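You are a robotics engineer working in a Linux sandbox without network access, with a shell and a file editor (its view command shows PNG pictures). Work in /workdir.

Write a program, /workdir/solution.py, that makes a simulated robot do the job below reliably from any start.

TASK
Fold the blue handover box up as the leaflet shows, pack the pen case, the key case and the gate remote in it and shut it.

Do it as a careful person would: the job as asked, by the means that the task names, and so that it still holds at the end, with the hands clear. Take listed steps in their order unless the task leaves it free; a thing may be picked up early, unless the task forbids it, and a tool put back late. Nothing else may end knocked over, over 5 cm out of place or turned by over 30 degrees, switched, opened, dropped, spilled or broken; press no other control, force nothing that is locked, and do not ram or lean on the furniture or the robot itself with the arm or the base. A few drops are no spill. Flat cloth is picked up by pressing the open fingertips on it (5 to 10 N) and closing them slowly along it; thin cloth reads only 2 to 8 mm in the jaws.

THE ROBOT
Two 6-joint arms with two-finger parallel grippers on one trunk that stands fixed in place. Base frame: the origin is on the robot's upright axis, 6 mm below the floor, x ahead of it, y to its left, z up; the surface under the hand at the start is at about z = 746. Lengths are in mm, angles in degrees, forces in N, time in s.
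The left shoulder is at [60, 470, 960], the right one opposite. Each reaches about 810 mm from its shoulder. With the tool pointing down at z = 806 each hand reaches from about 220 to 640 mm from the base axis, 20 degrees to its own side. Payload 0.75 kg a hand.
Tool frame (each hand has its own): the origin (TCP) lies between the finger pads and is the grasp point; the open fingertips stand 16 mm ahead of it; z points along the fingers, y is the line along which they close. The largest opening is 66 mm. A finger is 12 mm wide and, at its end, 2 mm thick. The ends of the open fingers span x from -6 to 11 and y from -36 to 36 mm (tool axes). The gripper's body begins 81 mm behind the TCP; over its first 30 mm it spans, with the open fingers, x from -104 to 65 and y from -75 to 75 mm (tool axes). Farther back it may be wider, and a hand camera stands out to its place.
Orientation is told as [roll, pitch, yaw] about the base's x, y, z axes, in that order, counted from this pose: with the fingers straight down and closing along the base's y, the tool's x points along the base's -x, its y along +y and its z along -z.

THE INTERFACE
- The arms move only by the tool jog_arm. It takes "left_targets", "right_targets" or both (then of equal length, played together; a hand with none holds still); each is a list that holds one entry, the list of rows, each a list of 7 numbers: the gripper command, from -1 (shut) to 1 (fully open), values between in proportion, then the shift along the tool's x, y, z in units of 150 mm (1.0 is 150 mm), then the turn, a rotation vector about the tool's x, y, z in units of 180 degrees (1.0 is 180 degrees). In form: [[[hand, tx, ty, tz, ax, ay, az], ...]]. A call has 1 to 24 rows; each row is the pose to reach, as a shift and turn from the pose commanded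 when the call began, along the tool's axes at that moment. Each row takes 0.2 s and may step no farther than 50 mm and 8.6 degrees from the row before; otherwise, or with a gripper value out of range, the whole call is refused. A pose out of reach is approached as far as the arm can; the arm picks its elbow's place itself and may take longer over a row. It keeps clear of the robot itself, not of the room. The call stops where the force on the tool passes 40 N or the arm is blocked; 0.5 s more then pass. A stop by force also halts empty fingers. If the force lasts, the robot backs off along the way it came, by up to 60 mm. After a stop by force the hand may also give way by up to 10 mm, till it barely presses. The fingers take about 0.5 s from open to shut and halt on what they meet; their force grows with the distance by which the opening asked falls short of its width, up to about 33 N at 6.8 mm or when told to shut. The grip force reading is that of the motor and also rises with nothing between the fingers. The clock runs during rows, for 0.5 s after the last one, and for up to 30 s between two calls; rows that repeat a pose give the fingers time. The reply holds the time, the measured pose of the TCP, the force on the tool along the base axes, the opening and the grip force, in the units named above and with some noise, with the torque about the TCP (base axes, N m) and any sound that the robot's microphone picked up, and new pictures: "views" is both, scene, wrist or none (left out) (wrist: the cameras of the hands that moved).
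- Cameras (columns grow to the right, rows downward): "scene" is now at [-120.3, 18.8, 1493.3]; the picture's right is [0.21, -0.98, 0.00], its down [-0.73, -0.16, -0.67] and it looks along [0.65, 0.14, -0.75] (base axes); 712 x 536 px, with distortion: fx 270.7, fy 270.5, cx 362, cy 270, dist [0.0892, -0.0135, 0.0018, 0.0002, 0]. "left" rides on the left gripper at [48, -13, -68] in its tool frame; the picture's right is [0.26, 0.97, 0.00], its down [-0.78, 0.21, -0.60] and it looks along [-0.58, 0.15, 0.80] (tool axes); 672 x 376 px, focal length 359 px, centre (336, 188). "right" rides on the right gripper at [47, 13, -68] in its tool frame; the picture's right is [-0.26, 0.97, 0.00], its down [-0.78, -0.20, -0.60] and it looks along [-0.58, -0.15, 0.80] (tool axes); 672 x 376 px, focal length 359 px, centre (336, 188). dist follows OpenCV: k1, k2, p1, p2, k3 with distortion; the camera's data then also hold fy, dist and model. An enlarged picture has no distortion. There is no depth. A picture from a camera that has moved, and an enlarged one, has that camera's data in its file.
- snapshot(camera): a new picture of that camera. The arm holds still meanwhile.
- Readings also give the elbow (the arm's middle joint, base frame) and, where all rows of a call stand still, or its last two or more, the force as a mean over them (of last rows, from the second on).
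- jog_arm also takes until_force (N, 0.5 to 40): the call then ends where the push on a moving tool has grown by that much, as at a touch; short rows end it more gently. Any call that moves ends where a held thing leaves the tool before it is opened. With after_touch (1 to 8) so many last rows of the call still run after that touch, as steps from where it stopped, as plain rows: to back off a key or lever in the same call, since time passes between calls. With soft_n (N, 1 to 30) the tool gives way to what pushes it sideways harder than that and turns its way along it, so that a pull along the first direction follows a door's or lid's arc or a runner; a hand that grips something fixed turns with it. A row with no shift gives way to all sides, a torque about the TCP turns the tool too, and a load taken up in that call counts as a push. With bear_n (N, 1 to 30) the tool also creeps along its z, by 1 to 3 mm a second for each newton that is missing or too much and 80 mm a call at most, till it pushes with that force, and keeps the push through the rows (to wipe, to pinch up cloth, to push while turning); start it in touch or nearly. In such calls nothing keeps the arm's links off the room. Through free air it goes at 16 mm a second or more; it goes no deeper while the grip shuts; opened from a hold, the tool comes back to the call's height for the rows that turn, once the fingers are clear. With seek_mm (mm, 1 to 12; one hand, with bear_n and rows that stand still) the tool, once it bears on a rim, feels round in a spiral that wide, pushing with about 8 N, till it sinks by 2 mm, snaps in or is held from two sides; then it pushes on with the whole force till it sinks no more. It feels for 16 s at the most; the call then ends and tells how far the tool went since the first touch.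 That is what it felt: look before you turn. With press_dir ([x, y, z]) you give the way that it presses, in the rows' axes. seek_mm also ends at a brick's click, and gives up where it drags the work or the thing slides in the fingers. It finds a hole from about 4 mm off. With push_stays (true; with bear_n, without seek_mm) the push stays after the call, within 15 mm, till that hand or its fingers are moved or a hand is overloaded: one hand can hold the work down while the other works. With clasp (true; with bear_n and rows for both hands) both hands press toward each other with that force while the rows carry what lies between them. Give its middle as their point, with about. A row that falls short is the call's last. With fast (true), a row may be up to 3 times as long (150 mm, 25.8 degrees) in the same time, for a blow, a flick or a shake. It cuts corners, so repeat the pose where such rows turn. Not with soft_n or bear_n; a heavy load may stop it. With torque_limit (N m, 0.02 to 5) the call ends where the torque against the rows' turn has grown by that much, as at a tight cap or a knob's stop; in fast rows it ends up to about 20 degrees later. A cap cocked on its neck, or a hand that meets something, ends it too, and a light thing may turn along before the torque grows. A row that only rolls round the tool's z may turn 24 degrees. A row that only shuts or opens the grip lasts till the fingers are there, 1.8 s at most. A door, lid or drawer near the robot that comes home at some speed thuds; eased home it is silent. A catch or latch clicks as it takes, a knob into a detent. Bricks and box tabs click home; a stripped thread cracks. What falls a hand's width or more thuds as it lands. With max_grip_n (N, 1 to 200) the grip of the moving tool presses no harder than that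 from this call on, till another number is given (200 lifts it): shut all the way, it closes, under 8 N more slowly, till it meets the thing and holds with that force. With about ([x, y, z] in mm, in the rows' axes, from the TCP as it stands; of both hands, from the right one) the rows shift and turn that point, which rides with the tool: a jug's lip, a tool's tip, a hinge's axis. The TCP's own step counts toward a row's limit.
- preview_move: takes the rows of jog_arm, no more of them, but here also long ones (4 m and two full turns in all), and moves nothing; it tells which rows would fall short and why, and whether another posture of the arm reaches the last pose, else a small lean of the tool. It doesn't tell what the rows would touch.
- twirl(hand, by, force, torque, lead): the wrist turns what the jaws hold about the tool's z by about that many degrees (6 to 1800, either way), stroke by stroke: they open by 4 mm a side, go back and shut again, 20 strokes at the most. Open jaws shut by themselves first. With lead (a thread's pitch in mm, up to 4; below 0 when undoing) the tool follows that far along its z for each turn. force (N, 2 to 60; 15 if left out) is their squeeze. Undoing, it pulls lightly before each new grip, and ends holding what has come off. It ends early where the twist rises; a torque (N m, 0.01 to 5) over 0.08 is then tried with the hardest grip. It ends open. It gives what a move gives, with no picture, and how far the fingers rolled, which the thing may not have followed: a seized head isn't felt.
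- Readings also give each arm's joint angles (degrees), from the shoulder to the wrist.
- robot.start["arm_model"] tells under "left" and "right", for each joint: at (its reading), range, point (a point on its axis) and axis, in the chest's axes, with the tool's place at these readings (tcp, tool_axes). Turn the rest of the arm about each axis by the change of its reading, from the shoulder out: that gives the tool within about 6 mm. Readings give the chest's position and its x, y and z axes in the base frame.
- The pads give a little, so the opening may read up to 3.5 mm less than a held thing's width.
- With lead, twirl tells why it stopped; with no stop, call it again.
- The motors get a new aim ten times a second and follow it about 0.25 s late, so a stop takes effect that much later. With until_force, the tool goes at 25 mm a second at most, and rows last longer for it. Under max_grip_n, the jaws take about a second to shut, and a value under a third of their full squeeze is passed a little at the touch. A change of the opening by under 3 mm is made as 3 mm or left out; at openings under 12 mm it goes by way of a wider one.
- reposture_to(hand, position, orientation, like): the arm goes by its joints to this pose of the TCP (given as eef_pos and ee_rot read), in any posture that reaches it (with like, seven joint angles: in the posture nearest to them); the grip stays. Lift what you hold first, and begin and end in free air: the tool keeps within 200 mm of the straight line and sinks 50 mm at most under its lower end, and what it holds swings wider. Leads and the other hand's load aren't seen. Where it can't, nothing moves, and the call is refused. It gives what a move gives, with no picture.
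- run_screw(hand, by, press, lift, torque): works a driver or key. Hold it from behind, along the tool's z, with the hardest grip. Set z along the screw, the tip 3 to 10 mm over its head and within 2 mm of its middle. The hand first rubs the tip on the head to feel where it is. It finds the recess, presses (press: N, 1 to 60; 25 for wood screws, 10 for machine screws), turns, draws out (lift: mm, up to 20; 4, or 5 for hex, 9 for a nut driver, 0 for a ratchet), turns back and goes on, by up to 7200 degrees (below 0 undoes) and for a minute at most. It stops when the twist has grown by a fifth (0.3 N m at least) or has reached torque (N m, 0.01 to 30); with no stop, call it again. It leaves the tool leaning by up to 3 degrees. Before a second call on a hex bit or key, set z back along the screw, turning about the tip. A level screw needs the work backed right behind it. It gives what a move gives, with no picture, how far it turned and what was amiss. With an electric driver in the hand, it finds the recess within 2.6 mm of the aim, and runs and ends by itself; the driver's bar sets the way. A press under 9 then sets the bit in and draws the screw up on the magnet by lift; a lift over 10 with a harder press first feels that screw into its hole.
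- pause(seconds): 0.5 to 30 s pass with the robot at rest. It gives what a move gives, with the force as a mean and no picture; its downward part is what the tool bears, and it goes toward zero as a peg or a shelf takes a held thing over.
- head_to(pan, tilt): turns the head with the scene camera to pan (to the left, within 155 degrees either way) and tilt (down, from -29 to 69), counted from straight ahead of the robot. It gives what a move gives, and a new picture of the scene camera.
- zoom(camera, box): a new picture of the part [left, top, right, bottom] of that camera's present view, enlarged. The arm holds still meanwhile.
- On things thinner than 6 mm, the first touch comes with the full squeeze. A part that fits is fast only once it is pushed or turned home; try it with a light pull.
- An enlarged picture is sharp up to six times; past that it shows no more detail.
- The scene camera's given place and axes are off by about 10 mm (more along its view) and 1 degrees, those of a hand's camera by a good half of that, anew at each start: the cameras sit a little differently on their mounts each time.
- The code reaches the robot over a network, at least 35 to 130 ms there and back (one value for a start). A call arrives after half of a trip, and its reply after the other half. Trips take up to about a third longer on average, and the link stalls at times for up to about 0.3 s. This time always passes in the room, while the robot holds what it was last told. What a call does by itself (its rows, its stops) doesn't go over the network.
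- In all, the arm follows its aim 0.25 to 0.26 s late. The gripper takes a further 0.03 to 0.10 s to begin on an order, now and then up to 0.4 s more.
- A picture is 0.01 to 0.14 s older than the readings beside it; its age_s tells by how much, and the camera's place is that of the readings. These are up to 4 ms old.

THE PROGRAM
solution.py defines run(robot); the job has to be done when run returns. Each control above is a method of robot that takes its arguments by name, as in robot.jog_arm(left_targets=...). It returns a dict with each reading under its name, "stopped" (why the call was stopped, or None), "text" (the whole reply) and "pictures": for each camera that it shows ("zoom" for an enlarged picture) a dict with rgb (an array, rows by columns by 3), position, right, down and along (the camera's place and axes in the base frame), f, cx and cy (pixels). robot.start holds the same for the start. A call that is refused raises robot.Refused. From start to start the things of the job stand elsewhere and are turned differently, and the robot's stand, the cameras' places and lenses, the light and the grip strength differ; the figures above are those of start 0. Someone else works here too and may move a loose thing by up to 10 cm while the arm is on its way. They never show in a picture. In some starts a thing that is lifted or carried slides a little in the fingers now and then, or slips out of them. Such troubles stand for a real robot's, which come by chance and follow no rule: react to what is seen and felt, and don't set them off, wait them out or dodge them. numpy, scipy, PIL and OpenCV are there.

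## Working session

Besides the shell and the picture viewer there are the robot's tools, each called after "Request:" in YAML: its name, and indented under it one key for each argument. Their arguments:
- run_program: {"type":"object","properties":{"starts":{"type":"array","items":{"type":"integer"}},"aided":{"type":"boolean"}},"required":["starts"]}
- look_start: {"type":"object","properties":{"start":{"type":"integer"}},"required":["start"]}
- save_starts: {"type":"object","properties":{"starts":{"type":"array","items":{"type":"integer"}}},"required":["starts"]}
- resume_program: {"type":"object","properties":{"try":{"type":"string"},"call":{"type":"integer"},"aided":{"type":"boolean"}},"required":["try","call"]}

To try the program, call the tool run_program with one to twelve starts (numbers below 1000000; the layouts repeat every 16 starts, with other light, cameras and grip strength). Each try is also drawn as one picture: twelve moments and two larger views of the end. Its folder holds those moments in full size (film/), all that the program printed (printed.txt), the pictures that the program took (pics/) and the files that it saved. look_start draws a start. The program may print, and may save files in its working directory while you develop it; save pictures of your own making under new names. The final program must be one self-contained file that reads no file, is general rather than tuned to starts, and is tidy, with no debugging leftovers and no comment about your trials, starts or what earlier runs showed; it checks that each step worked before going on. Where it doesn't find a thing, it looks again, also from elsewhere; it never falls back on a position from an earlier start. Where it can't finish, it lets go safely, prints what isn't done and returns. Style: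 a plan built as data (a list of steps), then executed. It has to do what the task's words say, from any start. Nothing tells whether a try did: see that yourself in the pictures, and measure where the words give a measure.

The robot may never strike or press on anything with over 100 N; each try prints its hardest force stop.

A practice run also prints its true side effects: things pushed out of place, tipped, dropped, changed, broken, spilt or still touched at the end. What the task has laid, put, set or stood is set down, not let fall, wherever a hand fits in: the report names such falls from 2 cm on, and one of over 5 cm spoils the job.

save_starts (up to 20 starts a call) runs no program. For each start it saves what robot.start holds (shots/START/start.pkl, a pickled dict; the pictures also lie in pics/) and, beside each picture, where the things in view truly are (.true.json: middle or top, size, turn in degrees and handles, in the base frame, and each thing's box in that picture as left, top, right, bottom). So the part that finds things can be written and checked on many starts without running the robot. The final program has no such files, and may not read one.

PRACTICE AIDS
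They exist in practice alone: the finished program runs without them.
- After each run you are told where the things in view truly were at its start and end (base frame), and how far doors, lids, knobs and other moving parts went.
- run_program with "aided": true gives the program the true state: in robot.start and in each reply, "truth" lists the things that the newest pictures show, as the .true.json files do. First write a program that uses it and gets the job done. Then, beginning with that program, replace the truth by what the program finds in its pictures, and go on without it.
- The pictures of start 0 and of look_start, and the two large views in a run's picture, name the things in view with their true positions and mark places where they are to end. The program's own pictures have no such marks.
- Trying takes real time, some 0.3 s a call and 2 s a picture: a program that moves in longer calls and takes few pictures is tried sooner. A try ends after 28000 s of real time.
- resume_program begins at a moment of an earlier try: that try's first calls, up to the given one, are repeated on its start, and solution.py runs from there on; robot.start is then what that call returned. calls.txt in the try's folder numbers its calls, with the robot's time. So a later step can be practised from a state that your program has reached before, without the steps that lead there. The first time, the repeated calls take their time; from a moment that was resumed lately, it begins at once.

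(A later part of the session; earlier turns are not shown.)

```bash
cd /workdir && wc -l src/*.py && cat src/b_arm.py
```

```text
   132 src/a_geom.py
   338 src/b_arm.py
   152 src/c_box.py
   284 src/d_vision.py
   264 src/e_cell.py
   294 src/f_stroke.py
   504 src/g_fold.py
   316 src/h_pack.py
    76 src/i_run.py
  2360 total


# ---------------------------------------------------------------- arms

class Trouble(Exception):
    """A step did not work."""


OPEN = 66.0
TIP = vec(4.7, 0.0, 16.0)
JOINT_LOW = vec(-170, -100, 24, -170, 12, -170)
JOINT_HIGH = vec(170, 67, 170, 170, 122, 170)
# A joint rests short of its command by these weights of [weight, way, way * |load|], in degrees.
LAG_GUESS = np.array([[0, 0.15, 0], [-0.155, 0.25, 0.08], [-0.13, 0.15, 0.13],
                      [-0.3, 0.15, 0], [-0.3, 0.25, 0], [0, 0.2, 0]])
LAG_DOUBT = np.array([[0.01, 0.03, 0.01], [0.04, 0.1, 0.03], [0.05, 0.1, 0.04],
                      [0.2, 0.04, 0.05], [0.2, 0.04, 0.05], [0.01, 0.04, 0.01]])
# Degrees by which each joint gives under one newton metre.
GIVE = vec(0.95, 0.216, 0.22, 3.0, 0.7, 3.0)
# The robot stops at a force reading of 40 N, which includes the joints' friction.
FORCE_CEILING = 32.0


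def fingertip(finger, opening):
    """End of one finger's pad (finger is +1 or -1, or 0 for the middle) in the tool frame."""
    return TIP + Y * finger * opening / 2


def tool_at(point, R, finger=0, opening=0.0):
    """Tool pose with orientation R that puts a fingertip at point."""
    return pose(R, point - R @ fingertip(finger, opening))


# A finger, with y counted from its pad; then the rail, the body and the cameras of a hand.
FINGER = sections((16, (-0.25, 9.73), (0.03, 1.72)), (-16, (-11.58, 16.12), (3.07, 15.6)),
                  (-46, (-23, 23), (6, 23)), (-72, (-23, 23), (8.5, 26)))
BODY = [sections((-72, (-22, 22), (-75, 75)), (-100, (-22, 22), (-75, 75))),
        block((-40, 40), (-40, 40), (-90, -125, -160, -195, -230)),
        sections((-100, (-106, -30), (-23, 23)), (-145, (-106, -30), (-23, 23))),
        sections((-64, (40, 69), (-26, 0)), (-92, (40, 69), (-26, 0)))]
FINGER_PLANES, BODY_PLANES = planes_of(FINGER), [planes_of(part) for part in BODY]


class Goal:
    """A tool pose and opening, and the force that one of the fingertips is to exert there."""

    def __init__(self, T, opening, force=(0, 0, 0), finger=0):
        self.T, self.opening = T, opening
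        self.wrench = np.concatenate([force, np.cross(T[:3, :3] @ fingertip(finger, opening), force)])


class Arm:
    """One arm: its kinematics, the errors of its readings, and the lag of its soft joints."""

    def __init__(self, robot, side):
        self.robot, self.side, self.partner = robot, side, None
        model = robot.start["arm_model"][side]
        points = np.array(model["point"]) + robot.start["chest position"]
        self.shoulder = points[1]
        upper = points[3] - points[1]
        self.upper = norm(upper)
        self.crook = heading(vec(upper[2], upper @ unit(np.cross(model["axis"][1], Z)))) - model["at"][1]
        self.fore = norm(points[5] - points[3])
        self.hand = norm(np.subtract(model["tcp"], model["point"][5]))
        self.offsets, self.base = np.zeros(6), np.zeros(3)
        self.reply = robot.start
        self.command = pose(squared(np.transpose(model["tool_axes"])), np.add(model["tcp"], robot.start["chest position"]))
        self.mount = inverse(self.command) @ camera_pose(robot.start["pictures"][side])
        self.signs = np.sign((self.links(self.angles(self.command))[1] * np.delete(model["axis"], 2, axis=0)).sum(1))
        self.aim = self.joints()
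        self.way, self.lead, self.trim, self.wrench = np.zeros((4, 6))
        self.grip, self.astray, self.clicks = OPEN, True, 0
        self.lag = LAG_GUESS.copy()
        self.lag_cov = np.array([np.diag(d ** 2) for d in LAG_DOUBT])

    def links(self, q):
        """Points and axes of the joints, and the tool pose, as the motors reckon them."""
        turn = spin(Z * q[0])
        elbow = self.shoulder + turn @ spin(Y * (q[1] + self.crook)) @ Z * self.upper
        fore = turn @ spin(Y * (q[1] + q[2])) @ spin(Z * q[3])
        wrist = elbow + fore[:, 2] * self.fore
        R = fore @ spin(Y * q[4]) @ spin(Z * q[5])
        points = np.array([self.shoulder, self.shoulder, elbow, wrist, wrist, wrist])
        axes = np.array([Z, turn[:, 1], turn[:, 1], fore[:, 2], fore[:, 1], R[:, 2]])
        return points, axes, pose(R, wrist + R[:, 2] * self.hand)

    def angles(self, T):
        """Inverse of links, for a pose or a stack of poses."""
        reach = T[..., :3, 3] - T[..., :3, 2] * self.hand - self.shoulder
        waist, out, up = np.arctan2(reach[..., 1], reach[..., 0]), np.hypot(reach[..., 0], reach[..., 1]), reach[..., 2]
        bend = np.arccos(np.clip((out ** 2 + up ** 2 - self.upper ** 2 - self.fore ** 2) / (2 * self.upper * self.fore), -1, 1))
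        lean = np.arctan2(out, up) - np.arctan2(self.fore * np.sin(bend), self.upper + self.fore * np.cos(bend))
        xy = (T[..., 0, :3] + 1j * T[..., 1, :3]) * np.exp(-1j * waist)[..., None]
        zx = (T[..., 2, :3] + 1j * xy.real) * np.exp(-1j * (lean + bend))[..., None]
        x, y, z = zx.imag, xy.imag, zx.real
        wrist = np.arctan2(y[..., 2], x[..., 2]), np.arccos(np.clip(z[..., 2], -1, 1)), np.arctan2(z[..., 1], -z[..., 0])
        return np.degrees(np.stack([waist, lean, bend, *wrist], axis=-1)) + self.crook * vec(0, -1, 1, 0, 0, 0)

    def load(self, q):
        """Rough torque of the arm's own weight on each joint, in N m."""
        points, axes, T = self.links(q)
        weights = [(1, 7.8, 0.3 * points[1] + 0.7 * points[2]), (2, 7.2, 0.38 * points[2] + 0.62 * points[3]),
                   (5, 7.2, apply(T, (-8, 0, -108)))]
        torque = np.zeros(6)
        for last, newtons, centre in weights:
            torque[:last + 1] += (np.cross(centre - points, -Z * newtons) * axes).sum(1)[:last + 1] / 1000
        return torque

    def joints(self):
        """The joint readings, made finer by the reading of the tool's place."""
        q = self.signs * np.delete(self.reply[self.side + "_joint angles"], 2)
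        points, axes, T = self.links(q)
        J = np.radians(np.cross(axes, T[:3, 3] - points))
        return q + J @ np.linalg.solve(J.T @ J + 6 * np.eye(3), self.reply[self.side + "_eef_pos"] - T[:3, 3])

    def reposture(self, T):
        """Go to a pose by the joints; afterwards the commanded pose is known exactly."""
        turn = Rotation.from_matrix(T[:3, :3] @ TOOL_DOWN).as_euler("xyz", degrees=True)
        like = np.insert(self.signs * self.angles(T), 2, 0)
        self.hear(self.robot.reposture_to(hand=self.side, position=T[:3, 3].tolist(), orientation=turn.tolist(), like=like.tolist()))
        self.command, self.aim = T, self.joints()
        self.way, self.trim, self.wrench = np.zeros((3, 6))
        self.lead, self.astray = self.angles(T) - self.aim, False

    def true_pose(self, q):
        return shift(self.base) @ self.links(q + self.offsets)[2]

    def solve(self, T):
        return self.angles(shift(-self.base) @ T) - self.offsets

    def margin(self, T):
        """Degrees by which the joints stay inside their range at this pose, or at each of a stack of poses."""
        q = self.solve(T)
        return np.minimum(q - JOINT_LOW, JOINT_HIGH - q).min(-1)

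    def clearance(self, points, T, opening=None):
        """How far the hand stays from these points at this pose; without an opening, the fingers do not count."""
        local = apply(inverse(T), points) * (1, np.sign(self.shoulder[1]), 1)
        gaps = [outside(planes, local) for planes in BODY_PLANES]
        if opening is not None:
            gaps.append(outside(FINGER_PLANES, np.column_stack([local[:, 0], np.abs(local[:, 1]) - opening / 2, local[:, 2]])))
        return np.min(gaps, initial=99.0)

    def hand_parts(self, T, opening):
        """Corners of the convex parts of the hand at this pose, the two fingers first."""
        fingers = [(FINGER + Y * opening / 2) * (1, finger, 1) for finger in (1, -1)]
        return [apply(T, part * (1, np.sign(self.shoulder[1]), 1)) for part in fingers + BODY]

    def solids(self):
        """Corners of the convex parts of the hand and the arm as they stand."""
        joints = self.links(self.joints() + self.offsets)[0] + self.base
        return self.hand_parts(self.tool, self.opening) + [rounded(joints[1:3], 42), rounded(joints[2:4], 42)]

    @property
    def tool(self):
        return self.true_pose(self.joints())

    @property
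    def target(self):
        return self.true_pose(self.aim)

    @property
    def opening(self):
        return self.reply[self.side + "_opening"]

    @property
    def force(self):
        return np.array(self.reply[self.side + "_contact_force"])

    def tip(self, finger=0):
        return apply(self.tool, fingertip(finger, self.opening))

    def compliance(self, way):
        """Millimetres by which the tool gives in this direction under one newton."""
        points, axes, T = self.links(self.aim)
        return np.radians(GIVE) @ (np.cross(axes, T[:3, 3] - points) @ way) ** 2 / 1000

    def lag_terms(self, q, effort=0.0):
        weight = self.load(q)
        return np.stack([weight, self.way, self.way * np.abs(weight - effort)], axis=1)

    def learn_lag(self):
        """Refine the lag model from where a move through free air came to rest."""
        q = self.joints()
        terms, lags = self.lag_terms(q), self.angles(self.command) - q
        for j in np.flatnonzero(np.abs(self.way) > 0.99):
            gain = self.lag_cov[j] @ terms[j] / (terms[j] @ self.lag_cov[j] @ terms[j] + 0.12 ** 2)
            self.lag[j] += gain * np.clip(lags[j] - self.lag[j] @ terms[j], -0.6, 0.6)
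            self.lag_cov[j] -= np.outer(gain, terms[j] @ self.lag_cov[j])

    def steps_along(self, goals, pace, turn):
        """Joint angles, opening and wrench, row by row, along straight lines through goals."""
        steps, T, grip, wrench = [], self.target, self.grip, self.wrench
        for goal in goals:
            if self.margin(goal.T) < min(-5, self.margin(T) - 1):
                raise Trouble(f"the {self.side} arm cannot reach its next pose")
            move = pose_vector(inverse(T) @ goal.T)
            count = max(1, int(np.ceil(max(norm(move[:3]) / pace, norm(move[3:]) / turn))))
            for share in np.arange(1, count + 1) / count:
                steps.append((self.solve(blend(T, goal.T, share)), grip + (goal.opening - grip) * share,
                              wrench + (goal.wrench - wrench) * share))
            T, grip, wrench = goal.T, goal.opening, goal.wrench
        return steps

    def advance(self, step):
        """Move the commanded pose on by a row, ahead of the joints by their lag and give. Returns the lead still owed."""
        q, self.grip, self.wrench = step
        self.way, self.aim = np.clip(self.way + (q - self.aim) / 0.08, -1, 1), q
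        points, axes, T = self.links(q)
        levers = np.hstack([np.cross(axes, T[:3, 3] - points), axes]) / 1000
        effort = levers @ self.wrench
        lags = self.lag * self.lag_terms(q, effort)
        friction = lags[:, 1:].sum(1)
        felt = np.linalg.lstsq(levers, friction / GIVE, rcond=0.01)[0][:3]
        share = max([0.0] + [s for s in np.linspace(0, 1, 11) if norm(self.wrench[:3] + s * felt) < FORCE_CEILING])
        lead = lags[:, 0] + share * friction + GIVE * effort + self.trim
        self.lead = self.lead + (lead - self.lead) / max(1.0, np.abs(lead - self.lead).max() / 0.8)
        self.command = self.links(q + self.lead)[2]
        return np.abs(lead - self.lead).max()

    def recover(self):
        """After a stop, reckon the commanded pose from the force on the tool."""
        self.aim, self.astray = self.joints(), True
        self.way, self.trim, self.wrench = np.zeros((3, 6))
        points, axes, T = self.links(self.aim)
        effort = -np.cross(axes, T[:3, 3] - points) @ self.force / 1000 - axes @ self.reply[self.side + "_torque"]
        self.lead = (self.lag[:, 0] * self.load(self.aim) + GIVE * effort) * (1, 1, 1, 0, 0, 0)
        self.command = self.links(self.aim + self.lead)[2]

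    def resume(self):
        """Take up again the push that a stop of the other arm has cancelled."""
        step = self.aim, self.grip, self.wrench
        self.recover()
        if step[2].any():
            self.play([step] * 2)

    def hear(self, reply):
        self.reply = self.partner.reply = reply
        self.clicks += str(reply.get("heard")).count("click")

    def hold(self, seconds):
        self.hear(self.robot.pause(seconds=seconds))

    def play(self, steps, **options):
        """Run steps. A stop is trouble, unless something has merely left the jaws."""
        steps = list(steps)
        while steps:
            rows, sent, origin = [], [], inverse(self.command)
            length = 24 if len(steps) > 32 or len(steps) < 23 else len(steps) - 9
            while steps and len(rows) < length:
                sent.append(steps[0])
                if self.advance(steps[0]) < 0.01 or len(steps) > 1:
                    steps.pop(0)
                move = pose_vector(origin @ self.command)
                rows.append([float(np.clip(2 * self.grip / OPEN - 1, -1, 1)), *(move[:3] / 150).tolist(), *(move[3:] / 180).tolist()])
            self.hear(self.robot.jog_arm(**{self.side + "_targets": [rows]}, **options))
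            servo_log(self, options)  #DEV
            notice = re.search(".*(commanded pose|out of reach).*", self.reply["text"])
            if self.reply["stopped"] or notice:
                slip = re.search(r"row (\d+).*left the tool", self.reply["text"])
                self.recover()
                if not slip:
                    self.partner.recover()
                    if "from this posture" in self.reply["text"]:
                        # This leaves the commanded pose adrift, so it is set anew where the hand is.
                        self.reposture(self.command)
                    raise Trouble(f"the {self.side} arm was stopped: {self.reply['stopped'] or notice[0]}")
                self.partner.resume()
                steps = sent[min(int(slip[1]), len(sent)) - 1:] + steps

    def follow(self, goals, pace=8.0, turn=4.0, **options):
        self.play(self.steps_along(goals, pace, turn), **options)

    def move(self, T, opening=None, pace=8.0, turn=4.0, **options):
        self.follow([Goal(T, self.grip if opening is None else opening)], pace, turn, **options)

    def jaws(self, opening, rows=2, **options):
        self.play([(self.aim, opening, self.wrench)] * rows, **options)

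    def raised(self, T, height):
        """The pose lifted till the whole hand is at this height or more, and eased where the arm cannot reach that."""
        q = self.solve(T)
        T = shift(Z * max(0.0, height - np.vstack(self.hand_parts(T, OPEN))[:, 2].min())) @ T
        while self.solve(T)[2] < JOINT_LOW[2]:
            T = shift(-3 * unit((T[:3, 3] - T[:3, 2] * self.hand - self.shoulder) * (1, 1, 0))) @ T
        return self.true_pose(np.clip(q + wrap(self.solve(T) - q), JOINT_LOW - 2, JOINT_HIGH + 2))

    def route(self, goal, height, count):
        """Poses from above where the hand is to above goal, with the joints turning evenly."""
        ends = [self.solve(self.raised(T, height)) for T in (self.target, goal)]
        return [self.raised(self.true_pose(q), height) for q in np.linspace(*ends, count + 1)]

    def swing(self, goal, opening, height):
        """Go to goal through free air, with the whole hand at this height or more on the way."""
        if self.margin(goal) < -5:
            raise Trouble(f"the {self.side} arm cannot reach its next pose")
        self.trim, self.wrench = np.zeros((2, 6))
        if self.astray or np.abs(self.aim - self.joints()).max() > 40:
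            self.move(self.raised(self.target, height + 10), pace=15)
            self.reposture(self.links(self.aim)[2])
        fine = self.route(goal, height, 20)
        moves = [pose_vector(inverse(a) @ b) for a, b in zip(fine, fine[1:])]
        count = 1 + int(20 * max(max(norm(m[:3]) / 36, norm(m[3:]) / 6.5) for m in moves))
        steps = self.steps_along([Goal(fine[0], self.grip)], 25, 6)
        steps += [(self.solve(T), grip, self.wrench)
                  for T, grip in zip(self.route(goal, height, count), np.linspace(self.grip, opening, count + 1))][1:]
        count = 2 + int(norm(pose_vector(inverse(goal) @ fine[-1]) * (1, 1, 1, 5, 5, 5)) / 16)
        steps += [(self.solve(blend(fine[-1], goal, sin(90 * share))), opening, self.wrench) for share in np.arange(1, count + 1) / count]
        self.play(steps + steps[-1:])
        self.learn_lag()

    def ease(self, *shares):
        """Lessen the push without moving."""
        self.play([(self.aim, self.grip, self.wrench * share) for share in shares])

    def unload(self):
        """Take the push off the fingertips where they are, so that nothing jerks when they leave."""
        if self.wrench[2] < -18:
            self.ease(0.8, 0.65)
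        here = self.tool
        self.follow([Goal(here, self.grip, Z * self.wrench[2] * share) for share in (0.8, 0.8, 0.3, 0.3, 0, 0)])

    def withdraw(self, distance, opening=None):
        """Draw the hand back along its fingers."""
        self.move(self.raised(self.target @ shift(-Z * distance), 0), opening, pace=12)

    def settle(self, within=1.5, tries=4):
        """Lean on the command till the tool is within so many millimetres of its target."""
        for _ in range(tries):
            miss = pose_vector(inverse(self.target) @ self.tool)
            print('   settle', self.side, miss) if VERBOSE else 0  #DEV
            if norm(miss[:3]) < within and norm(miss[3:]) < within / 2:
                return
            short = self.aim - self.joints()
            against = short * self.way < -0.08
            self.way = np.where(against, np.sign(short) * 0.5, self.way)
            self.trim = self.trim + np.where(against, 0, np.clip(short, -2, 2))
            self.jaws(self.grip, rows=1)
```

```bash
cd /workdir && sed -n 1,260p src/g_fold.py
```

```text
# ---------------------------------------------------------------- folding

PINCH_X = 5.0


def set_down(arm, stance, x, height, roll, opening):
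    """Lower the inner fingertip onto the card and press it. Returns the stance at the height felt."""
    arm.follow(stance.path((x, height, roll, opening), (x, 8, roll, opening), spacing=6) + stance.path(
        *[(x, z, roll, opening) for z in (8, 4, 2, 0)], (x, 0, roll, opening, 18)))
    note(CELL[0], f'pressed {stance.roll(arm):.1f}', arm, stance.inner)  #DEV
    if stance.tip(arm)[2] > 9:
        raise Trouble("a finger came down on raised card")
    return stance.moved(shift(Z * np.clip(stance.tip(arm)[2], -4, 4)))


def pinch(arm, stance, dip, wide, span, squeeze, roll, turn):
    """Press the floor with one finger, pinch the side's edge with the other and roll it up."""
    x, lean, press = PINCH_X, dip, min(28, 12 + squeeze)
    for _ in range(2 if dip else 1):
        arm.follow(stance.path(*[(x, 0, lean, wide, press)] * 3))
        lean += np.clip(dip - stance.roll(arm), -1.2, 2)
    closing = stance.path((x, 0, lean, wide, press), (x, 0, lean, span + x, press))
    for goal in closing:
        goal.opening = span - 3.5
    arm.follow(closing, max_grip_n=squeeze)
    note(CELL[0], f'pinched {stance.roll(arm):.1f}', arm, stance.inner)  #DEV
    rolling = stance.path((x, 0, lean, arm.opening, press, 3), (x, 0, roll, arm.opening, press - roll / 6, 3))
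    for goal in rolling:
        goal.opening = arm.grip
    arm.follow(rolling, turn=turn)


def pinch_up(arm, stance, dip, wide, span, squeeze, roll, turn, wait):
    """Roll a side up by its edge and give its crease time. Returns whether the pinch held."""
    x = PINCH_X
    if roll < 20:
        # A first small lift leaves the edge clear of the table, where the pad gets a better hold on it.
        pinch(arm, stance, dip, wide, span, squeeze, 0, turn)
        arm.follow(stance.path((x, 0, 0, arm.opening, 20), (x, 0, 0, wide, 20)))
    pinch(arm, stance, dip, wide, span, squeeze, roll, turn)
    held = arm.reply[arm.side + "_finger_force"] > 2
    arm.hold(wait if held else 0.5)
    note(CELL[0], f'held {stance.roll(arm):.1f}', arm, stance.inner)  #DEV
    arm.ease(0.7, 0.45)
    arm.follow(stance.path((x, 0, roll, arm.opening, 8), (x, 0, roll - 9, wide, 2), (x, 3, 0, wide), (x, 8, 0, wide)))
    return held


def crease_over(arm, stance, wide):
    """Press the floor with one finger, shut the jaws on the raised side and bend it past upright."""
    x = PINCH_X
    arm.follow(stance.path((x, 0, 0, wide, 15), (x, 0, 0, 0, 15)), max_grip_n=200)
    note(CELL[0], 'shut', arm, stance.inner)  #DEV
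    if arm.opening < 5:
        arm.follow(stance.path((x, 0, 0, 0, 15), (x, 0, 32, 0, 10)), turn=2.5)
        arm.hold(4)
        note(CELL[0], f'over {stance.roll(arm):.1f}', arm, stance.inner)  #DEV
        arm.follow(stance.path((x, 0, 32, 0, 10), (x, 0, 0, x, 3)))
    arm.follow(stance.path((x, 0, 0, x, 3), (x, 0, -3, x + 18), (x + 4, 12, -3, x + 26)))
    arm.move(shift(Z * 55) @ arm.target, pace=12)


# Lean and squeeze of the hand, tried in turn when the pinch pops off the card's edge: for a raised side, and for a flat one.
PINCHES = [(0, 17), (0, 21), (0, 14)], [(0, 11), (0, 17), (-8, 14), (0, 8), (8, 14)]


def pinch_stroke(cell, name, dip, wide, pitch):
    keys = [(PINCH_X, 8, dip, wide)] + [(PINCH_X, 0, roll, 40) for roll in (16, 32, 48)]
    stroke = Stroke(cell, cell.left, [cell.box.crease(name)], keys, (pitch, *{0, 8, -8} - {pitch}), radii=(390, 490))
    stroke.bias *= 25
    return stroke


def order_sides(cell):
    """Begin with the side that is easier to get at; once it stands, the box can be moved by it."""
    cell.look()
    cell.sides.sort(key=lambda name: pinch_stroke(cell, name, 0, OPEN, 0).strains(cell.box.T[None]).min() + name[1] / 2)


def side_angle(cell, name):
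    """The robot's plate may hide a low side, so it is sought no higher than its lifts so far can have brought it."""
    highest = min(99, 25 * cell.lifts[name])
    cell.look({name: (-3, highest)} if highest else {})
    return max(0.0, cell.box.folds[name])


def raise_side(cell, number):
    """Work a side up in stages, since the card takes a set only by and by."""
    name, arm, held, high_rolls = cell.sides[number], cell.left, False, 0
    pinches = [list(choices) for choices in PINCHES]
    for _ in range(25):
        rest = side_angle(cell, name)
        if rest > 58:
            return
        span, flat = SIDE_H * (cos(rest) - 0.09 * sin(rest)), bool(rest < 6)
        pitch, squeeze = pinches[flat][0]
        dip, wide = -125 / span * flat, min(OPEN, span + (13 if rest < 32 else 19))
        stroke = pinch_stroke(cell, name, dip, wide, pitch)
        place_for(cell, left_hold(cell), stroke)
        stance = set_down(arm, stroke.begin(), *stroke.keys[0])
        cell.lifts[name] += 1
        if rest >= (32 if high_rolls > 1 else 45):
            crease_over(arm, stance, wide)
            continue
        stage = (47, 3, 6) if rest > 7 else (25, 1.5, 5) if held else (16, 1, 8)
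        held = pinch_up(arm, stance, dip, wide, span, squeeze, *stage)
        high_rolls += rest > 7 and (held or rest > 25)
        if not held:
            pinches[flat].append(pinches[flat].pop(0))
    raise Trouble("the side does not stay up")


def overbend_side(cell, number):
    """Grip a raised side and bend it far over the floor, so that it will rest nearly upright."""
    name, arm = cell.sides[number], cell.left
    rest = cell.angle(name, 45, 99)
    keys = [astride(rest, 70, 36), astride(rest, 34, 36)]
    keys += [(*astride(angle, 34, 0), 0.18 * (angle - rest)) for angle in np.linspace(rest, 145, 7)]
    stroke = Stroke(cell, arm, [cell.box.crease(name)], keys)
    place_for(cell, left_hold(cell), stroke)
    stance = stroke.begin()
    arm.follow(stance.path(*keys[:2], spacing=6))
    arm.settle(1)
    clamp(arm)
    arm.follow(stance.path(*keys[2:]))
    arm.hold(10)
    note(cell, f'overbent {stance.roll(arm):.1f}', arm, stance.inner)  #DEV
    arm.follow(stance.path(*keys[:3:-1], astride(88, 34, 0), spacing=6))
    arm.jaws(30, 3)
    arm.withdraw(45)
    cell.box = cell.box.folded({("front ear", name[1]): -8.0, ("back ear", name[1]): -8.0})
    if cell.angle(name, 45, 99) < 79:
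        raise Trouble("the side leans out")


def ear_stroke(cell, name, most):
    """Stroke with one finger standing on the floor, while the other one closes and turns toward it and takes the ear along."""
    box, arm = Box(np.eye(4), cell.box.folds), cell.left
    rest, card, others = box.folds[name], box.raised_points(), box.raised_points(carried_by(name))
    hinge = vec(name[1] * SIDE_X, PANELS[name][1][1], CARD / 2)
    along, inward = -Y * np.sign(hinge[1]), -X * name[1]
    sense = np.cross(inward, along)[2]

    def frame(end, radius):
        return pose(spin(Z * heading(inward)), hinge + radius * (inward * sin(end) - along * cos(end)))

    def merit(plan):
        start, end, radius = plan
        stances = [Pivot(frame(end, radius), inner=inner) for inner in (1, -1)]
        room = min(7, *[arm.clearance(card, stance.pose(0, 0, sense * start, OPEN), OPEN) for stance in stances])
        room += min(0, arm.clearance(others, stances[0].pose(0, 0, sense * end, 3), 3)) / 8
        return min(end, rest + 95) + 12 * room + 0.3 * radius

    def sound(plan):
        """Whether the moving finger meets the ear, and the standing one keeps out of the floor's slots."""
        start, end, radius = plan
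        return 17 < radius * cos(end - rest) + OPEN * sin(start - rest) < 44 and abs(frame(end, radius)[1, 3] - SLOTS[0][:, 1].mean()) > 10

    plans = list(filter(sound, itertools.product(rest + np.arange(0, 30, 7), range(most, 69, -10), (40, 45, 50))))
    if not plans:
        raise Trouble("no finger can get behind the ear")
    start, end, radius = max(plans, key=merit)
    print('  ear plan', round(start), end, radius, round(arm.clearance(card, Pivot(frame(end, radius)).pose(0, 0, sense * start, OPEN), OPEN), 1))  #DEV
    keys = [(0, 62, sense * start, OPEN), *np.linspace((0, 0, sense * start, OPEN, 18), (0, 0, sense * end, 3, 18), 5)]
    return Stroke(cell, arm, [frame(end, radius)], keys, radii=(330, 520), kind=Pivot)


def sweep_ear(stroke):
    arm, keys = stroke.arm, stroke.keys
    stance = set_down(arm, stroke.begin(), *keys[0])
    arm.follow(stance.path(*keys[1:], spacing=4), max_grip_n=200)
    arm.hold(8)
    note(CELL[0], 'swept', arm, stance.inner)  #DEV
    arm.follow(stance.path(*[(*key[:4], 8) for key in keys[:1:-1]], spacing=5), turn=6)
    arm.move(shift(Z * 65) @ arm.target, pace=12)


def turn_ear_in(cell, name, least, most):
    for count in range(6):
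        cell.look({("side", name[1]): (60, 99), name: (-15, 120)})
        if cell.box.folds[name] > least - max(0, count - 2):
            return
        stroke = ear_stroke(cell, name, most)
        place_for(cell, left_hold(cell), stroke)
        sweep_ear(stroke)
    raise Trouble("the ear does not stay in")


def straighten_side(cell, s):
    cell.look({("side", s): (60, 99)})
    place_for(cell, left_hold(cell), side_grip(cell, s))
    Hold(side_grip(cell, s)).release()
    cell.look({("side", s): (60, 99)})


def beneath(angle, reach):
    """Key with the lower finger of the open, leaning hand under a panel that stands at this angle."""
    return -reach * cos(angle) + OPEN * cos(45), max(6, reach * sin(angle)) + OPEN * sin(45), -45, OPEN


def sweep_up(cell, arm, name, along, length, end, grip, lift):
    """One hand lifts the box, so that the other gets a finger under this panel and can swing it up."""
    reach = length - 22
    keys = [beneath(0, length + 13), beneath(0, reach + 4), beneath(1000 / reach, reach)]
    keys += [beneath(angle, reach) for angle in range(20, end + 1, 10)]
    stroke = Stroke(cell, arm, [cell.box.crease(name, along)], keys, (0, 10, -10, 20, -20))
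    hold = hold_for(cell, grip, stroke)
    stance = stroke.begin()
    hold.lift(*lift)
    arm.follow(stance.path(*keys[:3]))
    hold.press(-8 * Z)
    note(cell, 'under', arm, -stance.inner)  #DEV
    arm.follow(stance.path(*keys[2:], spacing=length / 38))
    arm.hold(8)
    note(cell, 'up', arm, -stance.inner)  #DEV
    arm.follow(stance.path(*keys[:4:-1], beneath(35, length + 22), spacing=length / 25))
    hold.press(0 * Z)


def raise_front(cell):
    for _ in range(4):
        if cell.angle("front", -3, 75) > 22:
            return
        sweep_up(cell, cell.right, "front", -55, 110, 70, left_hold(cell), (30, 0))
    raise Trouble("the front wall does not stay up")


def tucking(angle, roll, press):
    """Key with one finger outside the front wall and the other on the inner wall, which is bent down by this angle."""
    x, z = vec(3, 53) + 39 * vec(cos(angle), -sin(angle)) + CARD / 2 * vec(sin(angle), cos(angle))
    return x, z, roll, (x + 3) / cos(roll), press, 0


# The jaws bend the two creases of the wall's top, each in turn, against the floor.
BENDING = [(-62, 50, -45, 35), (-52, 33, -45, 18), *[(-55, 26, -38, 0)] * 4, *[(-58, 9, -22, 0)] * 4, (-48, 26, -30, 20),
           *[(-42, 22, -35, 14)] * 3, *[(-44, 18, -35, 0)] * 4, (-47, 6, -18, 0, 3), (-47, 1, -5, 0, 6), (-47, 1, 16, 0, 7, 3),
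           (-47, 1, 22, 0, 8, 11)]
UNBENDING = [(-47, 1, 16, 0, 7), (-45, 3, -15, 8), (-42, 20, -20, 22), (-50, 80, -25, 36), (-95, 85, -35, 10)]
# One finger pushes the front wall upright, while the other takes the inner wall over and down.
ROLLING = [(-90, 46, -35, 10, 0, 0), (-66, 46, -35, 20, 0, 0), (-50, 56, -35, 40, 1, 2.5), (-32, 62, -38, 55, 2, 3),
           (-6, 63, -42, 62, 3, 3.5), (5, 64, -43, 42, 2, 4), (20, 70, -43, 46, 1, 4), (29, 70, -42, 50, 1, 4),
           (35, 69, -42, 54, 2, 4), (39, 52, -28, 50, 10, 1), tucking(20, -20, 10), tucking(35, -15, 9),
           tucking(55, -8, 7), tucking(75, -3, 5), tucking(88, 0, 4)]
# An inner wall that hangs over already must not be pressed before the front wall stands.
ROLLING_AGAIN = [ROLLING[4], ROLLING[6], (35, 66, -42, 48, 2, 4), (39, 45, -28, 45, 5, 3)] + ROLLING[10:]
# The left fingertips come down on the wall's top from inside the box.
WEIGHING = [(60, 75, 30, 0), (2.5, 58, 30, 0), (2.5, 52, 30, 0), (2.5, 52, 30, 0, 23)]
FRONT_CREASES = {"front": (0, 99), "top": (30, 60), "inner": (-60, 135)}
LOCKED = dict.fromkeys([*FRONT_CREASES, *itertools.product(("side", "front ear"), (-1, 1))], 90)


def anchor_for(cell, *strokes):
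    """Place the box for strokes at the front wall, and hold its floor down with the left hand."""
    if cell.hold and not cell.hold.opening:
        if all(stroke.strains(cell.box.T[None]).min() < 1.5 for stroke in strokes):
            return
        cell.hold.release()
        cell.look()
```

```bash
cd /workdir && cat src/f_stroke.py src/i_run.py
```

```text
# ---------------------------------------------------------------- strokes and holds

MOST_STRAIN = 20.0


class Stance:
    """A way to hold the hand in a frame: the jaws close along its x, and the hand leans along its y by pitch.

    A key is (x, z, roll, opening, press, push): where the inner fingertip is, how far the hand is rolled over
    toward x, the jaws' opening, and the forces down and along x, which may be left out."""

    def __init__(self, frame, pitch=0.0, inner=1, twist=0.0):
        self.frame, self.pitch, self.inner, self.twist = frame, pitch, inner, twist

    def moved(self, T):
        return type(self)(T @ self.frame, self.pitch, self.inner, self.twist)

    def pose(self, x, z, roll, opening, *forces):
        R = spin(Y * roll) @ spin(X * self.pitch * (1 + self.twist * roll / 45)) @ tool_axes(-Z, X * self.inner)
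        low_corner = 5 * R[:, 0] * np.sign(self.pitch) * self.inner
        return self.frame @ tool_at(vec(x, 0, z + 1.7 * max(0.0, sin(roll))) + low_corner, R, self.inner, opening)

    def path(self, *keys, spacing=3.01):
        """Goals from the first key through the others, close enough to follow in straight lines."""
        keys, goals = [np.pad(key, (0, 6 - len(key))) for key in keys], []
        for a, b in zip(keys, keys[1:]):
            for key in np.linspace(a, b, 2 + int(np.abs(b - a).max() / spacing))[1:]:
                goals.append(Goal(self.pose(*key), key[3], self.frame[:3, :3] @ vec(key[5], 0, -key[4]), self.inner))
        return goals

    def tip(self, arm):
        return apply(inverse(self.frame), arm.tip(self.inner))

    def roll(self, arm):
        closing = self.frame[:3, :3].T @ arm.tool[:3, 1] * self.inner
        return heading(vec(closing[0], -closing[2]))


class Pivot(Stance):
    """A stance with the hand upright, in which a key's roll turns it about the inner fingertip instead."""

    def pose(self, x, z, roll, opening, *forces):
        return Stance(self.frame @ pose(spin(Z * roll)), inner=self.inner).pose(x, z, 4, opening)


def astride(angle, reach, opening):
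    """Key with the jaws astride a panel that stands at this angle, and their tips this far from its crease."""
    return -reach * cos(angle) + opening / 2 * sin(angle), reach * sin(angle) + opening / 2 * cos(angle) - CARD / 2, angle - 90, opening


def shortfall(margin):
    return np.maximum(0, 10 - margin) ** 2 / 10


class Stroke:
    """A hand's motion through keys at the box, and the stances in which it may be made.

    The first frame, pitch and twist are preferred, and so is a distance from the shoulder within radii.
    The hand comes in along its fingers from back millimetres off. As a grip, it leaves creases at the angles in sets."""

    def __init__(self, cell, arm, frames, keys, pitches=(0,), inners=(1, -1), twists=(0,), radii=(0, 999), back=0, kind=Stance, sets=()):
        self.cell, self.arm, self.keys, self.radii, self.back, self.sets = cell, arm, keys, radii, shift(-Z * back), dict(sets)
        self.stances = [kind(*choice) for choice in itertools.product(frames, pitches, inners, twists)]
        self.poses = np.array([[way.pose(*keys[0]) @ self.back] + [way.pose(*key) for key in keys] for way in self.stances])
        parts = arm.hand_parts(np.eye(4), keys[0][3])
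        hand = np.vstack([finger[:8] for finger in parts[:2]] + parts[2:])
        self.corners = np.hstack([apply(self.poses[:, index], hand) for index in (0, -1)]
                                 + [apply(self.poses[:, index], hand[16:]) for index in (1, (len(keys) + 1) // 2)])
        self.bias = np.array([abs(way.pitch - pitches[0]) / 40 + abs(way.twist - twists[0]) + norm((way.frame - frames[0])[:3, 3]) / 25
                              for way in self.stances])
        # A stretched arm meters forces badly.
        self.elbow_share = 0.3 if max(norm(key[4:]) for key in keys) > 8 else 0.7

    def strains(self, places):
        """How awkward each stance is with the box at each of these places."""
        poses = places[:, None, None] @ self.poses
        q = self.arm.solve(poses)
        margin = np.minimum((q - JOINT_LOW) * (1, 1, 1, 1, 2, 1), JOINT_HIGH - q).min((2, 3))
        margin = np.minimum(margin, self.elbow_share * (q[..., 2].min(2) - JOINT_LOW[2]))
        radius = np.hypot(*(poses[:, :, 1, :2, 3] - self.arm.shoulder[:2]).T).T
        strain = self.bias + shortfall(margin) + ((radius - np.clip(radius, *self.radii)) / 25) ** 2
        strain += 100 * (np.abs(np.diff(q, axis=2)) > 120).any((2, 3))
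        place, way = np.nonzero(strain < MOST_STRAIN)
        strain[place, way] += shortfall(self.cell.room(apply(places[place], self.corners[way])) - 5)
        return strain

    def easiest(self):
        strains = self.strains(self.cell.box.T[None])[0]
        if strains.min() > MOST_STRAIN:
            raise Trouble(f"the {self.arm.side} hand cannot get at the box")
        return np.argmin(strains + 0.002 * np.abs(self.arm.solve(self.cell.box.T @ self.poses[:, 0]) - self.arm.aim).sum(1))

    def begin(self, way=None):
        """Bring the hand to the first key, and return its stance in the room."""
        way = self.easiest() if way is None else way
        stance = self.stances[way].moved(self.cell.box.T)
        print('  stroke', self.arm.side, stance.pitch, stance.inner, stance.twist, self.strains(self.cell.box.T[None])[0, way].round(1))  #DEV
        approach(self.cell, self.arm, stance.pose(*self.keys[0]), self.keys[0][3], self.back)
        return stance


def approach(cell, arm, T, opening, back=np.eye(4)):
    """Bring a hand to a pose at the box; after a long way, see first that the box is still there."""
    if arm.astray or norm(pose_vector(inverse(T) @ arm.target)) > 25:
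        cell.go(arm, arm.raised(T @ back, cell.table + 62), opening)
        if not cell.hold:
            cell.check_box()
    arm.move(T, opening)
    arm.settle()


class Hold:
    """A hand's hold on the box: a grip on a wall, or fingertips pressed on the floor."""

    def __init__(self, stroke, way=None):
        self.cell, self.arm, self.stroke, self.opening = stroke.cell, stroke.arm, stroke, stroke.keys[0][3]
        self.way = stroke.easiest() if way is None else way
        self.cell.park(self.arm.partner)
        self.arm.follow(stroke.begin(self.way).path(*stroke.keys))
        self.cell.hold = self
        if self.opening:
            self.arm.settle(2.5, 2)
            clamp(self.arm)
            self.cell.box = self.cell.box.folded(stroke.sets)
        self.down = shift(Z * (self.arm.tool - self.arm.target)[2, 3]) @ self.arm.target

    def carry(self, places):
        self.cell.park(self.arm.partner)
        grip = inverse(self.cell.box.T) @ self.down
        self.down = places[-1] @ grip
        if self.opening:
            goals = [Goal(shift(Z * 4) @ T @ grip, 0) for T in places] + [Goal(self.down, 0)]
        else:
            goals = [Goal(T @ grip, 0, 2 * unit((T - last)[:3, 3]) - 10 * Z) for last, T in zip(places, places[1:])]
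        self.arm.follow(goals)
        self.arm.settle(3)
        self.cell.box.T = places[-1]

    def lift(self, height, tilt):
        self.arm.move(shift(Z * height) @ about(self.arm.tip(), self.cell.box.T[:3, 0], tilt) @ self.down, pace=5, turn=1)

    def press(self, force):
        self.arm.follow([Goal(self.down, 0, force)] * 3, pace=4, turn=1)

    def rise(self, height):
        """Take pressing fingertips gently up off the card."""
        self.arm.unload()
        self.arm.follow([Goal(shift(Z * z) @ self.arm.target, 0) for z in (2, 5, 10, height)])

    def release(self):
        self.cell.hold = None
        if self.opening:
            self.arm.unload()
            self.arm.jaws(self.opening, 3)
            self.arm.withdraw(60)
        else:
            self.rise(65)


def clamp(arm, most=12):
    arm.jaws(0, 4, max_grip_n=200)
    note(CELL[0], 'clamp', arm)  #DEV
    if not 1 < arm.opening < most:
        raise Trouble(f"the {arm.side} hand missed the card")


def floor_press(cell, roll=0):
    keys = [(44, 8, roll, 0), (44, 2, roll, 0), (44, 0, roll, 0), (44, 0, roll, 0, 10)]
    return Stroke(cell, cell.left, [cell.box.crease("back", 5)], keys, (0, -15, 15))


def side_grip(cell, s):
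    """A grip that also sets the side upright."""
    name, keys = ("side", s), [(15, 70, 0, 44), (16, 23, 0, 44), astride(94, 23, 44)]
    return Stroke(cell, cell.left, [cell.box.crease(name, -10)], keys, s * vec(20, 8, 32, 42), sets={name: max(88, cell.box.folds[name])})


def left_hold(cell):
    """The left hand's way to move the box: by a side that stands, or else by dragging the flat blank."""
    standing = [s for s in (-1, 1) if cell.box.folds["side", s] > 58]
    return side_grip(cell, standing[0]) if standing else floor_press(cell)


def front_grip(cell):
    """The right hand's way to move the box. If it cannot get at the front wall, the left hand first brings that within its reach."""
    grip = Stroke(cell, cell.right, [cell.box.crease("front", -10)], [(17.5, 62, 0, 28), (17.5, 14, 0, 28)], (-30, -20, -40, -48), (1,))
    if not cell.hold and grip.strains(cell.box.T[None]).min() > MOST_STRAIN:
        by_side, card = left_hold(cell), Box(np.eye(4), cell.box.folds).raised_points()
        by_side.bias += [shortfall(min(cell.left.clearance(card, T) for T in poses)) for poses in by_side.poses]
        place_for(cell, by_side, grip)
    return grip


# Places of the box are searched on a grid of x, y and yaw; a step of it counts as much as this strain.
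GRID_STEP = vec(15, 15, 10)
STEP_COST = 0.15 * np.linalg.norm(np.mgrid[-1:2, -1:2, -1:2], axis=0)


def places_around(T, turns):
    """Grid of poses with this one in its middle."""
    x, y, yaw = (np.mgrid[-13:14, -20:21, -turns:turns + 1].T * GRID_STEP).T
    places = np.zeros(x.shape + (4, 4)) + [T @ pose(spin(Z * turn)) for turn in yaw[0, 0]]
    places[..., :2, 3] += np.stack([x, y], axis=-1)
    return places


def travel_costs(passable):
    """Cost of the cheapest way from the middle of a grid to each of its cells."""
    costs = np.full(passable.shape, np.inf)
    costs.flat[costs.size // 2] = 0 if passable.flat[costs.size // 2] else np.inf
    while True:
        spread = np.where(passable, grey_erosion(costs, structure=-STEP_COST, mode="nearest"), np.inf)
        if (spread == costs).all():
            return costs
        costs = spread


def cheapest_way(costs, end):
    """The cells from the middle of a grid to this one."""
    padded, cells = np.pad(costs, 1, constant_values=np.inf), [end]
    while costs[cells[0]] > 0:
        around = padded[tuple(slice(i, i + 3) for i in cells[0])] + 0.99 * STEP_COST
        cells.insert(0, tuple(np.add(cells[0], np.unravel_index(around.argmin(), around.shape)) - 1))
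    return tuple(np.transpose(cells))


def in_batches(measure, places):
    """A measure of each of many places, taken a few at a time to spare memory."""
    return np.concatenate([measure(batch) for batch in np.array_split(places, 1 + len(places) // 100)])


def plan_move(cell, grip, strokes, bound):
    """The grip's stance and the places along the way to where strain and travel add up to least, if that is under bound."""
    grid = places_around(cell.box.T, 20 if grip.keys[0][3] else 0)
    places, middle = grid.reshape(-1, 4, 4), grid[..., 0, 0].size // 2
    overhang = outside(cell.table_top, apply(places, cell.box.solids()[0])).max(1)
    chosen = np.flatnonzero(overhang <= max(0, overhang[middle]))
    gaps, rim = np.full((len(places), len(cell.obstacles)), -99.0), cell.box.rim()
    gaps[chosen] = in_batches(lambda batch: cell.gaps(apply(batch, rim)).T, places[chosen])
    chosen = np.flatnonzero((gaps >= np.minimum(12, gaps[middle] - 1)).all(1))
    gripping = np.full((len(places), len(grip.stances)), np.inf)
    gripping[chosen] = in_batches(grip.strains, places[chosen])
    ways = [cell.hold.way] if cell.hold else range(len(grip.stances))
    costs = [travel_costs(gripping[:, way].reshape(grid.shape[:3]) < max(8, min(MOST_STRAIN, gripping[middle, way] + 1))) for way in ways]
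    totals = np.array([cost.ravel() + gripping[:, way] + gripping[middle, way] / 2 for way, cost in zip(ways, costs)])
    totals += shortfall(gaps.min(1) - 10)
    order, best = np.argsort(totals.min(0)), None
    for chosen in np.array_split(order, len(order) // 400):
        sums = totals[:, chosen].min(0)
        if sums[0] >= bound:
            break
        sums += sum(stroke.strains(places[chosen]).min(1) for stroke in strokes)
        if sums.min() < bound:
            bound, best = sums.min(), chosen[sums.argmin()]
    if best is None:
        return None, []
    index = totals[:, best].argmin()
    print('  plan', round(bound, 1), places[best][:2, 3].round(), round(heading(places[best][:, 0])), [round(float(s.strains(places[[best]]).min()), 1) for s in (grip, *strokes)])  #DEV
    return ways[index], grid[cheapest_way(costs[index], np.unravel_index(best, grid.shape[:3]))]


def strain_here(cell, strokes):
    """How awkward these strokes are, and how cramped the box is, where it lies now."""
    cramped = shortfall(cell.room(apply(cell.box.T, cell.box.rim())) - 10)
    return cramped + sum(stroke.strains(cell.box.T[None]).min() for stroke in strokes)


def hold_for(cell, grip, *strokes):
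    """Take hold of the box by this grip, and bring it to where these strokes come easily."""
    for _ in range(3):
        way, places = plan_move(cell, cell.hold.stroke if cell.hold else grip, strokes, 3 * MOST_STRAIN)
        hold = cell.hold or Hold(grip, way)
        if len(places) > 1:
            hold.carry(places)
        cell.look()
        if len(places) < 2 or strain_here(cell, strokes) < 8:
            break
    return hold


def place_for(cell, grip, *strokes, bearable=1.0):
    """Leave the box lying free where these strokes come easily. Returns whether a hand had to be laid on it."""
    strain = strain_here(cell, strokes)
    if strain > bearable:
        way, places = plan_move(cell, cell.hold.stroke if cell.hold else grip, strokes, strain - bearable * (not cell.hold))
        if len(places) > 1:
            (cell.hold or Hold(grip, way)).carry(places)
    if not cell.hold:
        return False
    cell.hold.release()
    cell.look()
    return True


# ---------------------------------------------------------------- the plan

PLAN = [
    ("find the flat blank, the tray and the leaflet's stand", look_round),
    ("calibrate the left hand", calibrate, "left"),
    ("calibrate the right hand", calibrate, "right"),
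    ("choose the side to begin with", order_sides),
    ("raise the first side", raise_side, 0),
    ("crease the first side well", overbend_side, 0),
    ("raise the second side", raise_side, 1),
    ("crease the second side well", overbend_side, 1),
    ("turn in the left back ear", turn_ear_in, ("back ear", -1), 84, 152),
    ("turn in the left front ear", turn_ear_in, ("front ear", -1), 80, 146),
    ("turn in the right front ear", turn_ear_in, ("front ear", 1), 80, 146),
    ("turn in the right back ear", turn_ear_in, ("back ear", 1), 84, 152),
    ("set the right side upright again", straighten_side, 1),
    ("raise the front wall", raise_front),
    ("crease the front wall's top", bend_top),
    ("roll the inner wall over into its slots", lock_front),
    ("square the left back ear", turn_ear_in, ("back ear", -1), 83, 146),
    ("square the right back ear", turn_ear_in, ("back ear", 1), 83, 146),
    ("raise the back wall", raise_back),
    ("fold in the lid's left wing", fold_wing, -1),
    ("crease the left wing well", nip_wing, -1),
    ("fold in the lid's right wing", fold_wing, 1),
    ("crease the right wing well", nip_wing, 1),
    ("fold in the lid's flap", fold_flap),
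    ("pack the pen case", pack, [PEN_CASE], True),
    ("pack the key case", pack, [KEY_CASE], True),
    ("pack the gate remote", pack, [REMOTE], True),
    ("draw nearer and pack what lay too far off", pack, ITEMS),
    ("see that all three lie in the box", pack, ITEMS),
    ("shut the lid", shut_lid),
]


def let_go(cell):
    """Free both hands from whatever they hold or touch, and take them away: backward, or else up or off the robot's body."""
    cell.hold = None
    for arm in sorted(cell.arms, key=lambda arm: -arm.tip()[2]):
        for way in (-arm.tool[:3, 2], unit(X + 3 * Z), unit(3 * X + Z)):
            try:
                arm.recover()
                if arm.tip()[2] < cell.table + 220:
                    if arm.grip == 0 and arm.opening > 25:
                        arm.move(shift(Z * (cell.table + 12 - arm.tip()[2])) @ arm.target, pace=5)
                    arm.jaws(min(OPEN, arm.opening + 12), 3)
                    arm.move(arm.raised(shift(60 * way) @ arm.target, 0), pace=12)
                cell.park(arm)
                break
            except (Trouble, cell.robot.Refused) as trouble:
                print(f"While letting go: {trouble}")


def carry_out(cell, what, step, *arguments):
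    """Do one step of the plan, beginning it afresh after trouble. Returns whether it is done."""
    for _ in range(8):
        try:
            step(cell, *arguments)
            return True
        except (Trouble, cell.robot.Refused) as trouble:
            print(f"While trying to {what}: {trouble}")
            troubled(cell)  #DEV
            let_go(cell)
    return False


def run(robot):
    cell = Cell(robot)
    for number, entry in enumerate(PLAN):
        if not carry_out(cell, *entry):
            print("Not done:", "; ".join(what for what, *_ in PLAN[number:]))
            return
    print("The box is folded, packed and shut.")
```

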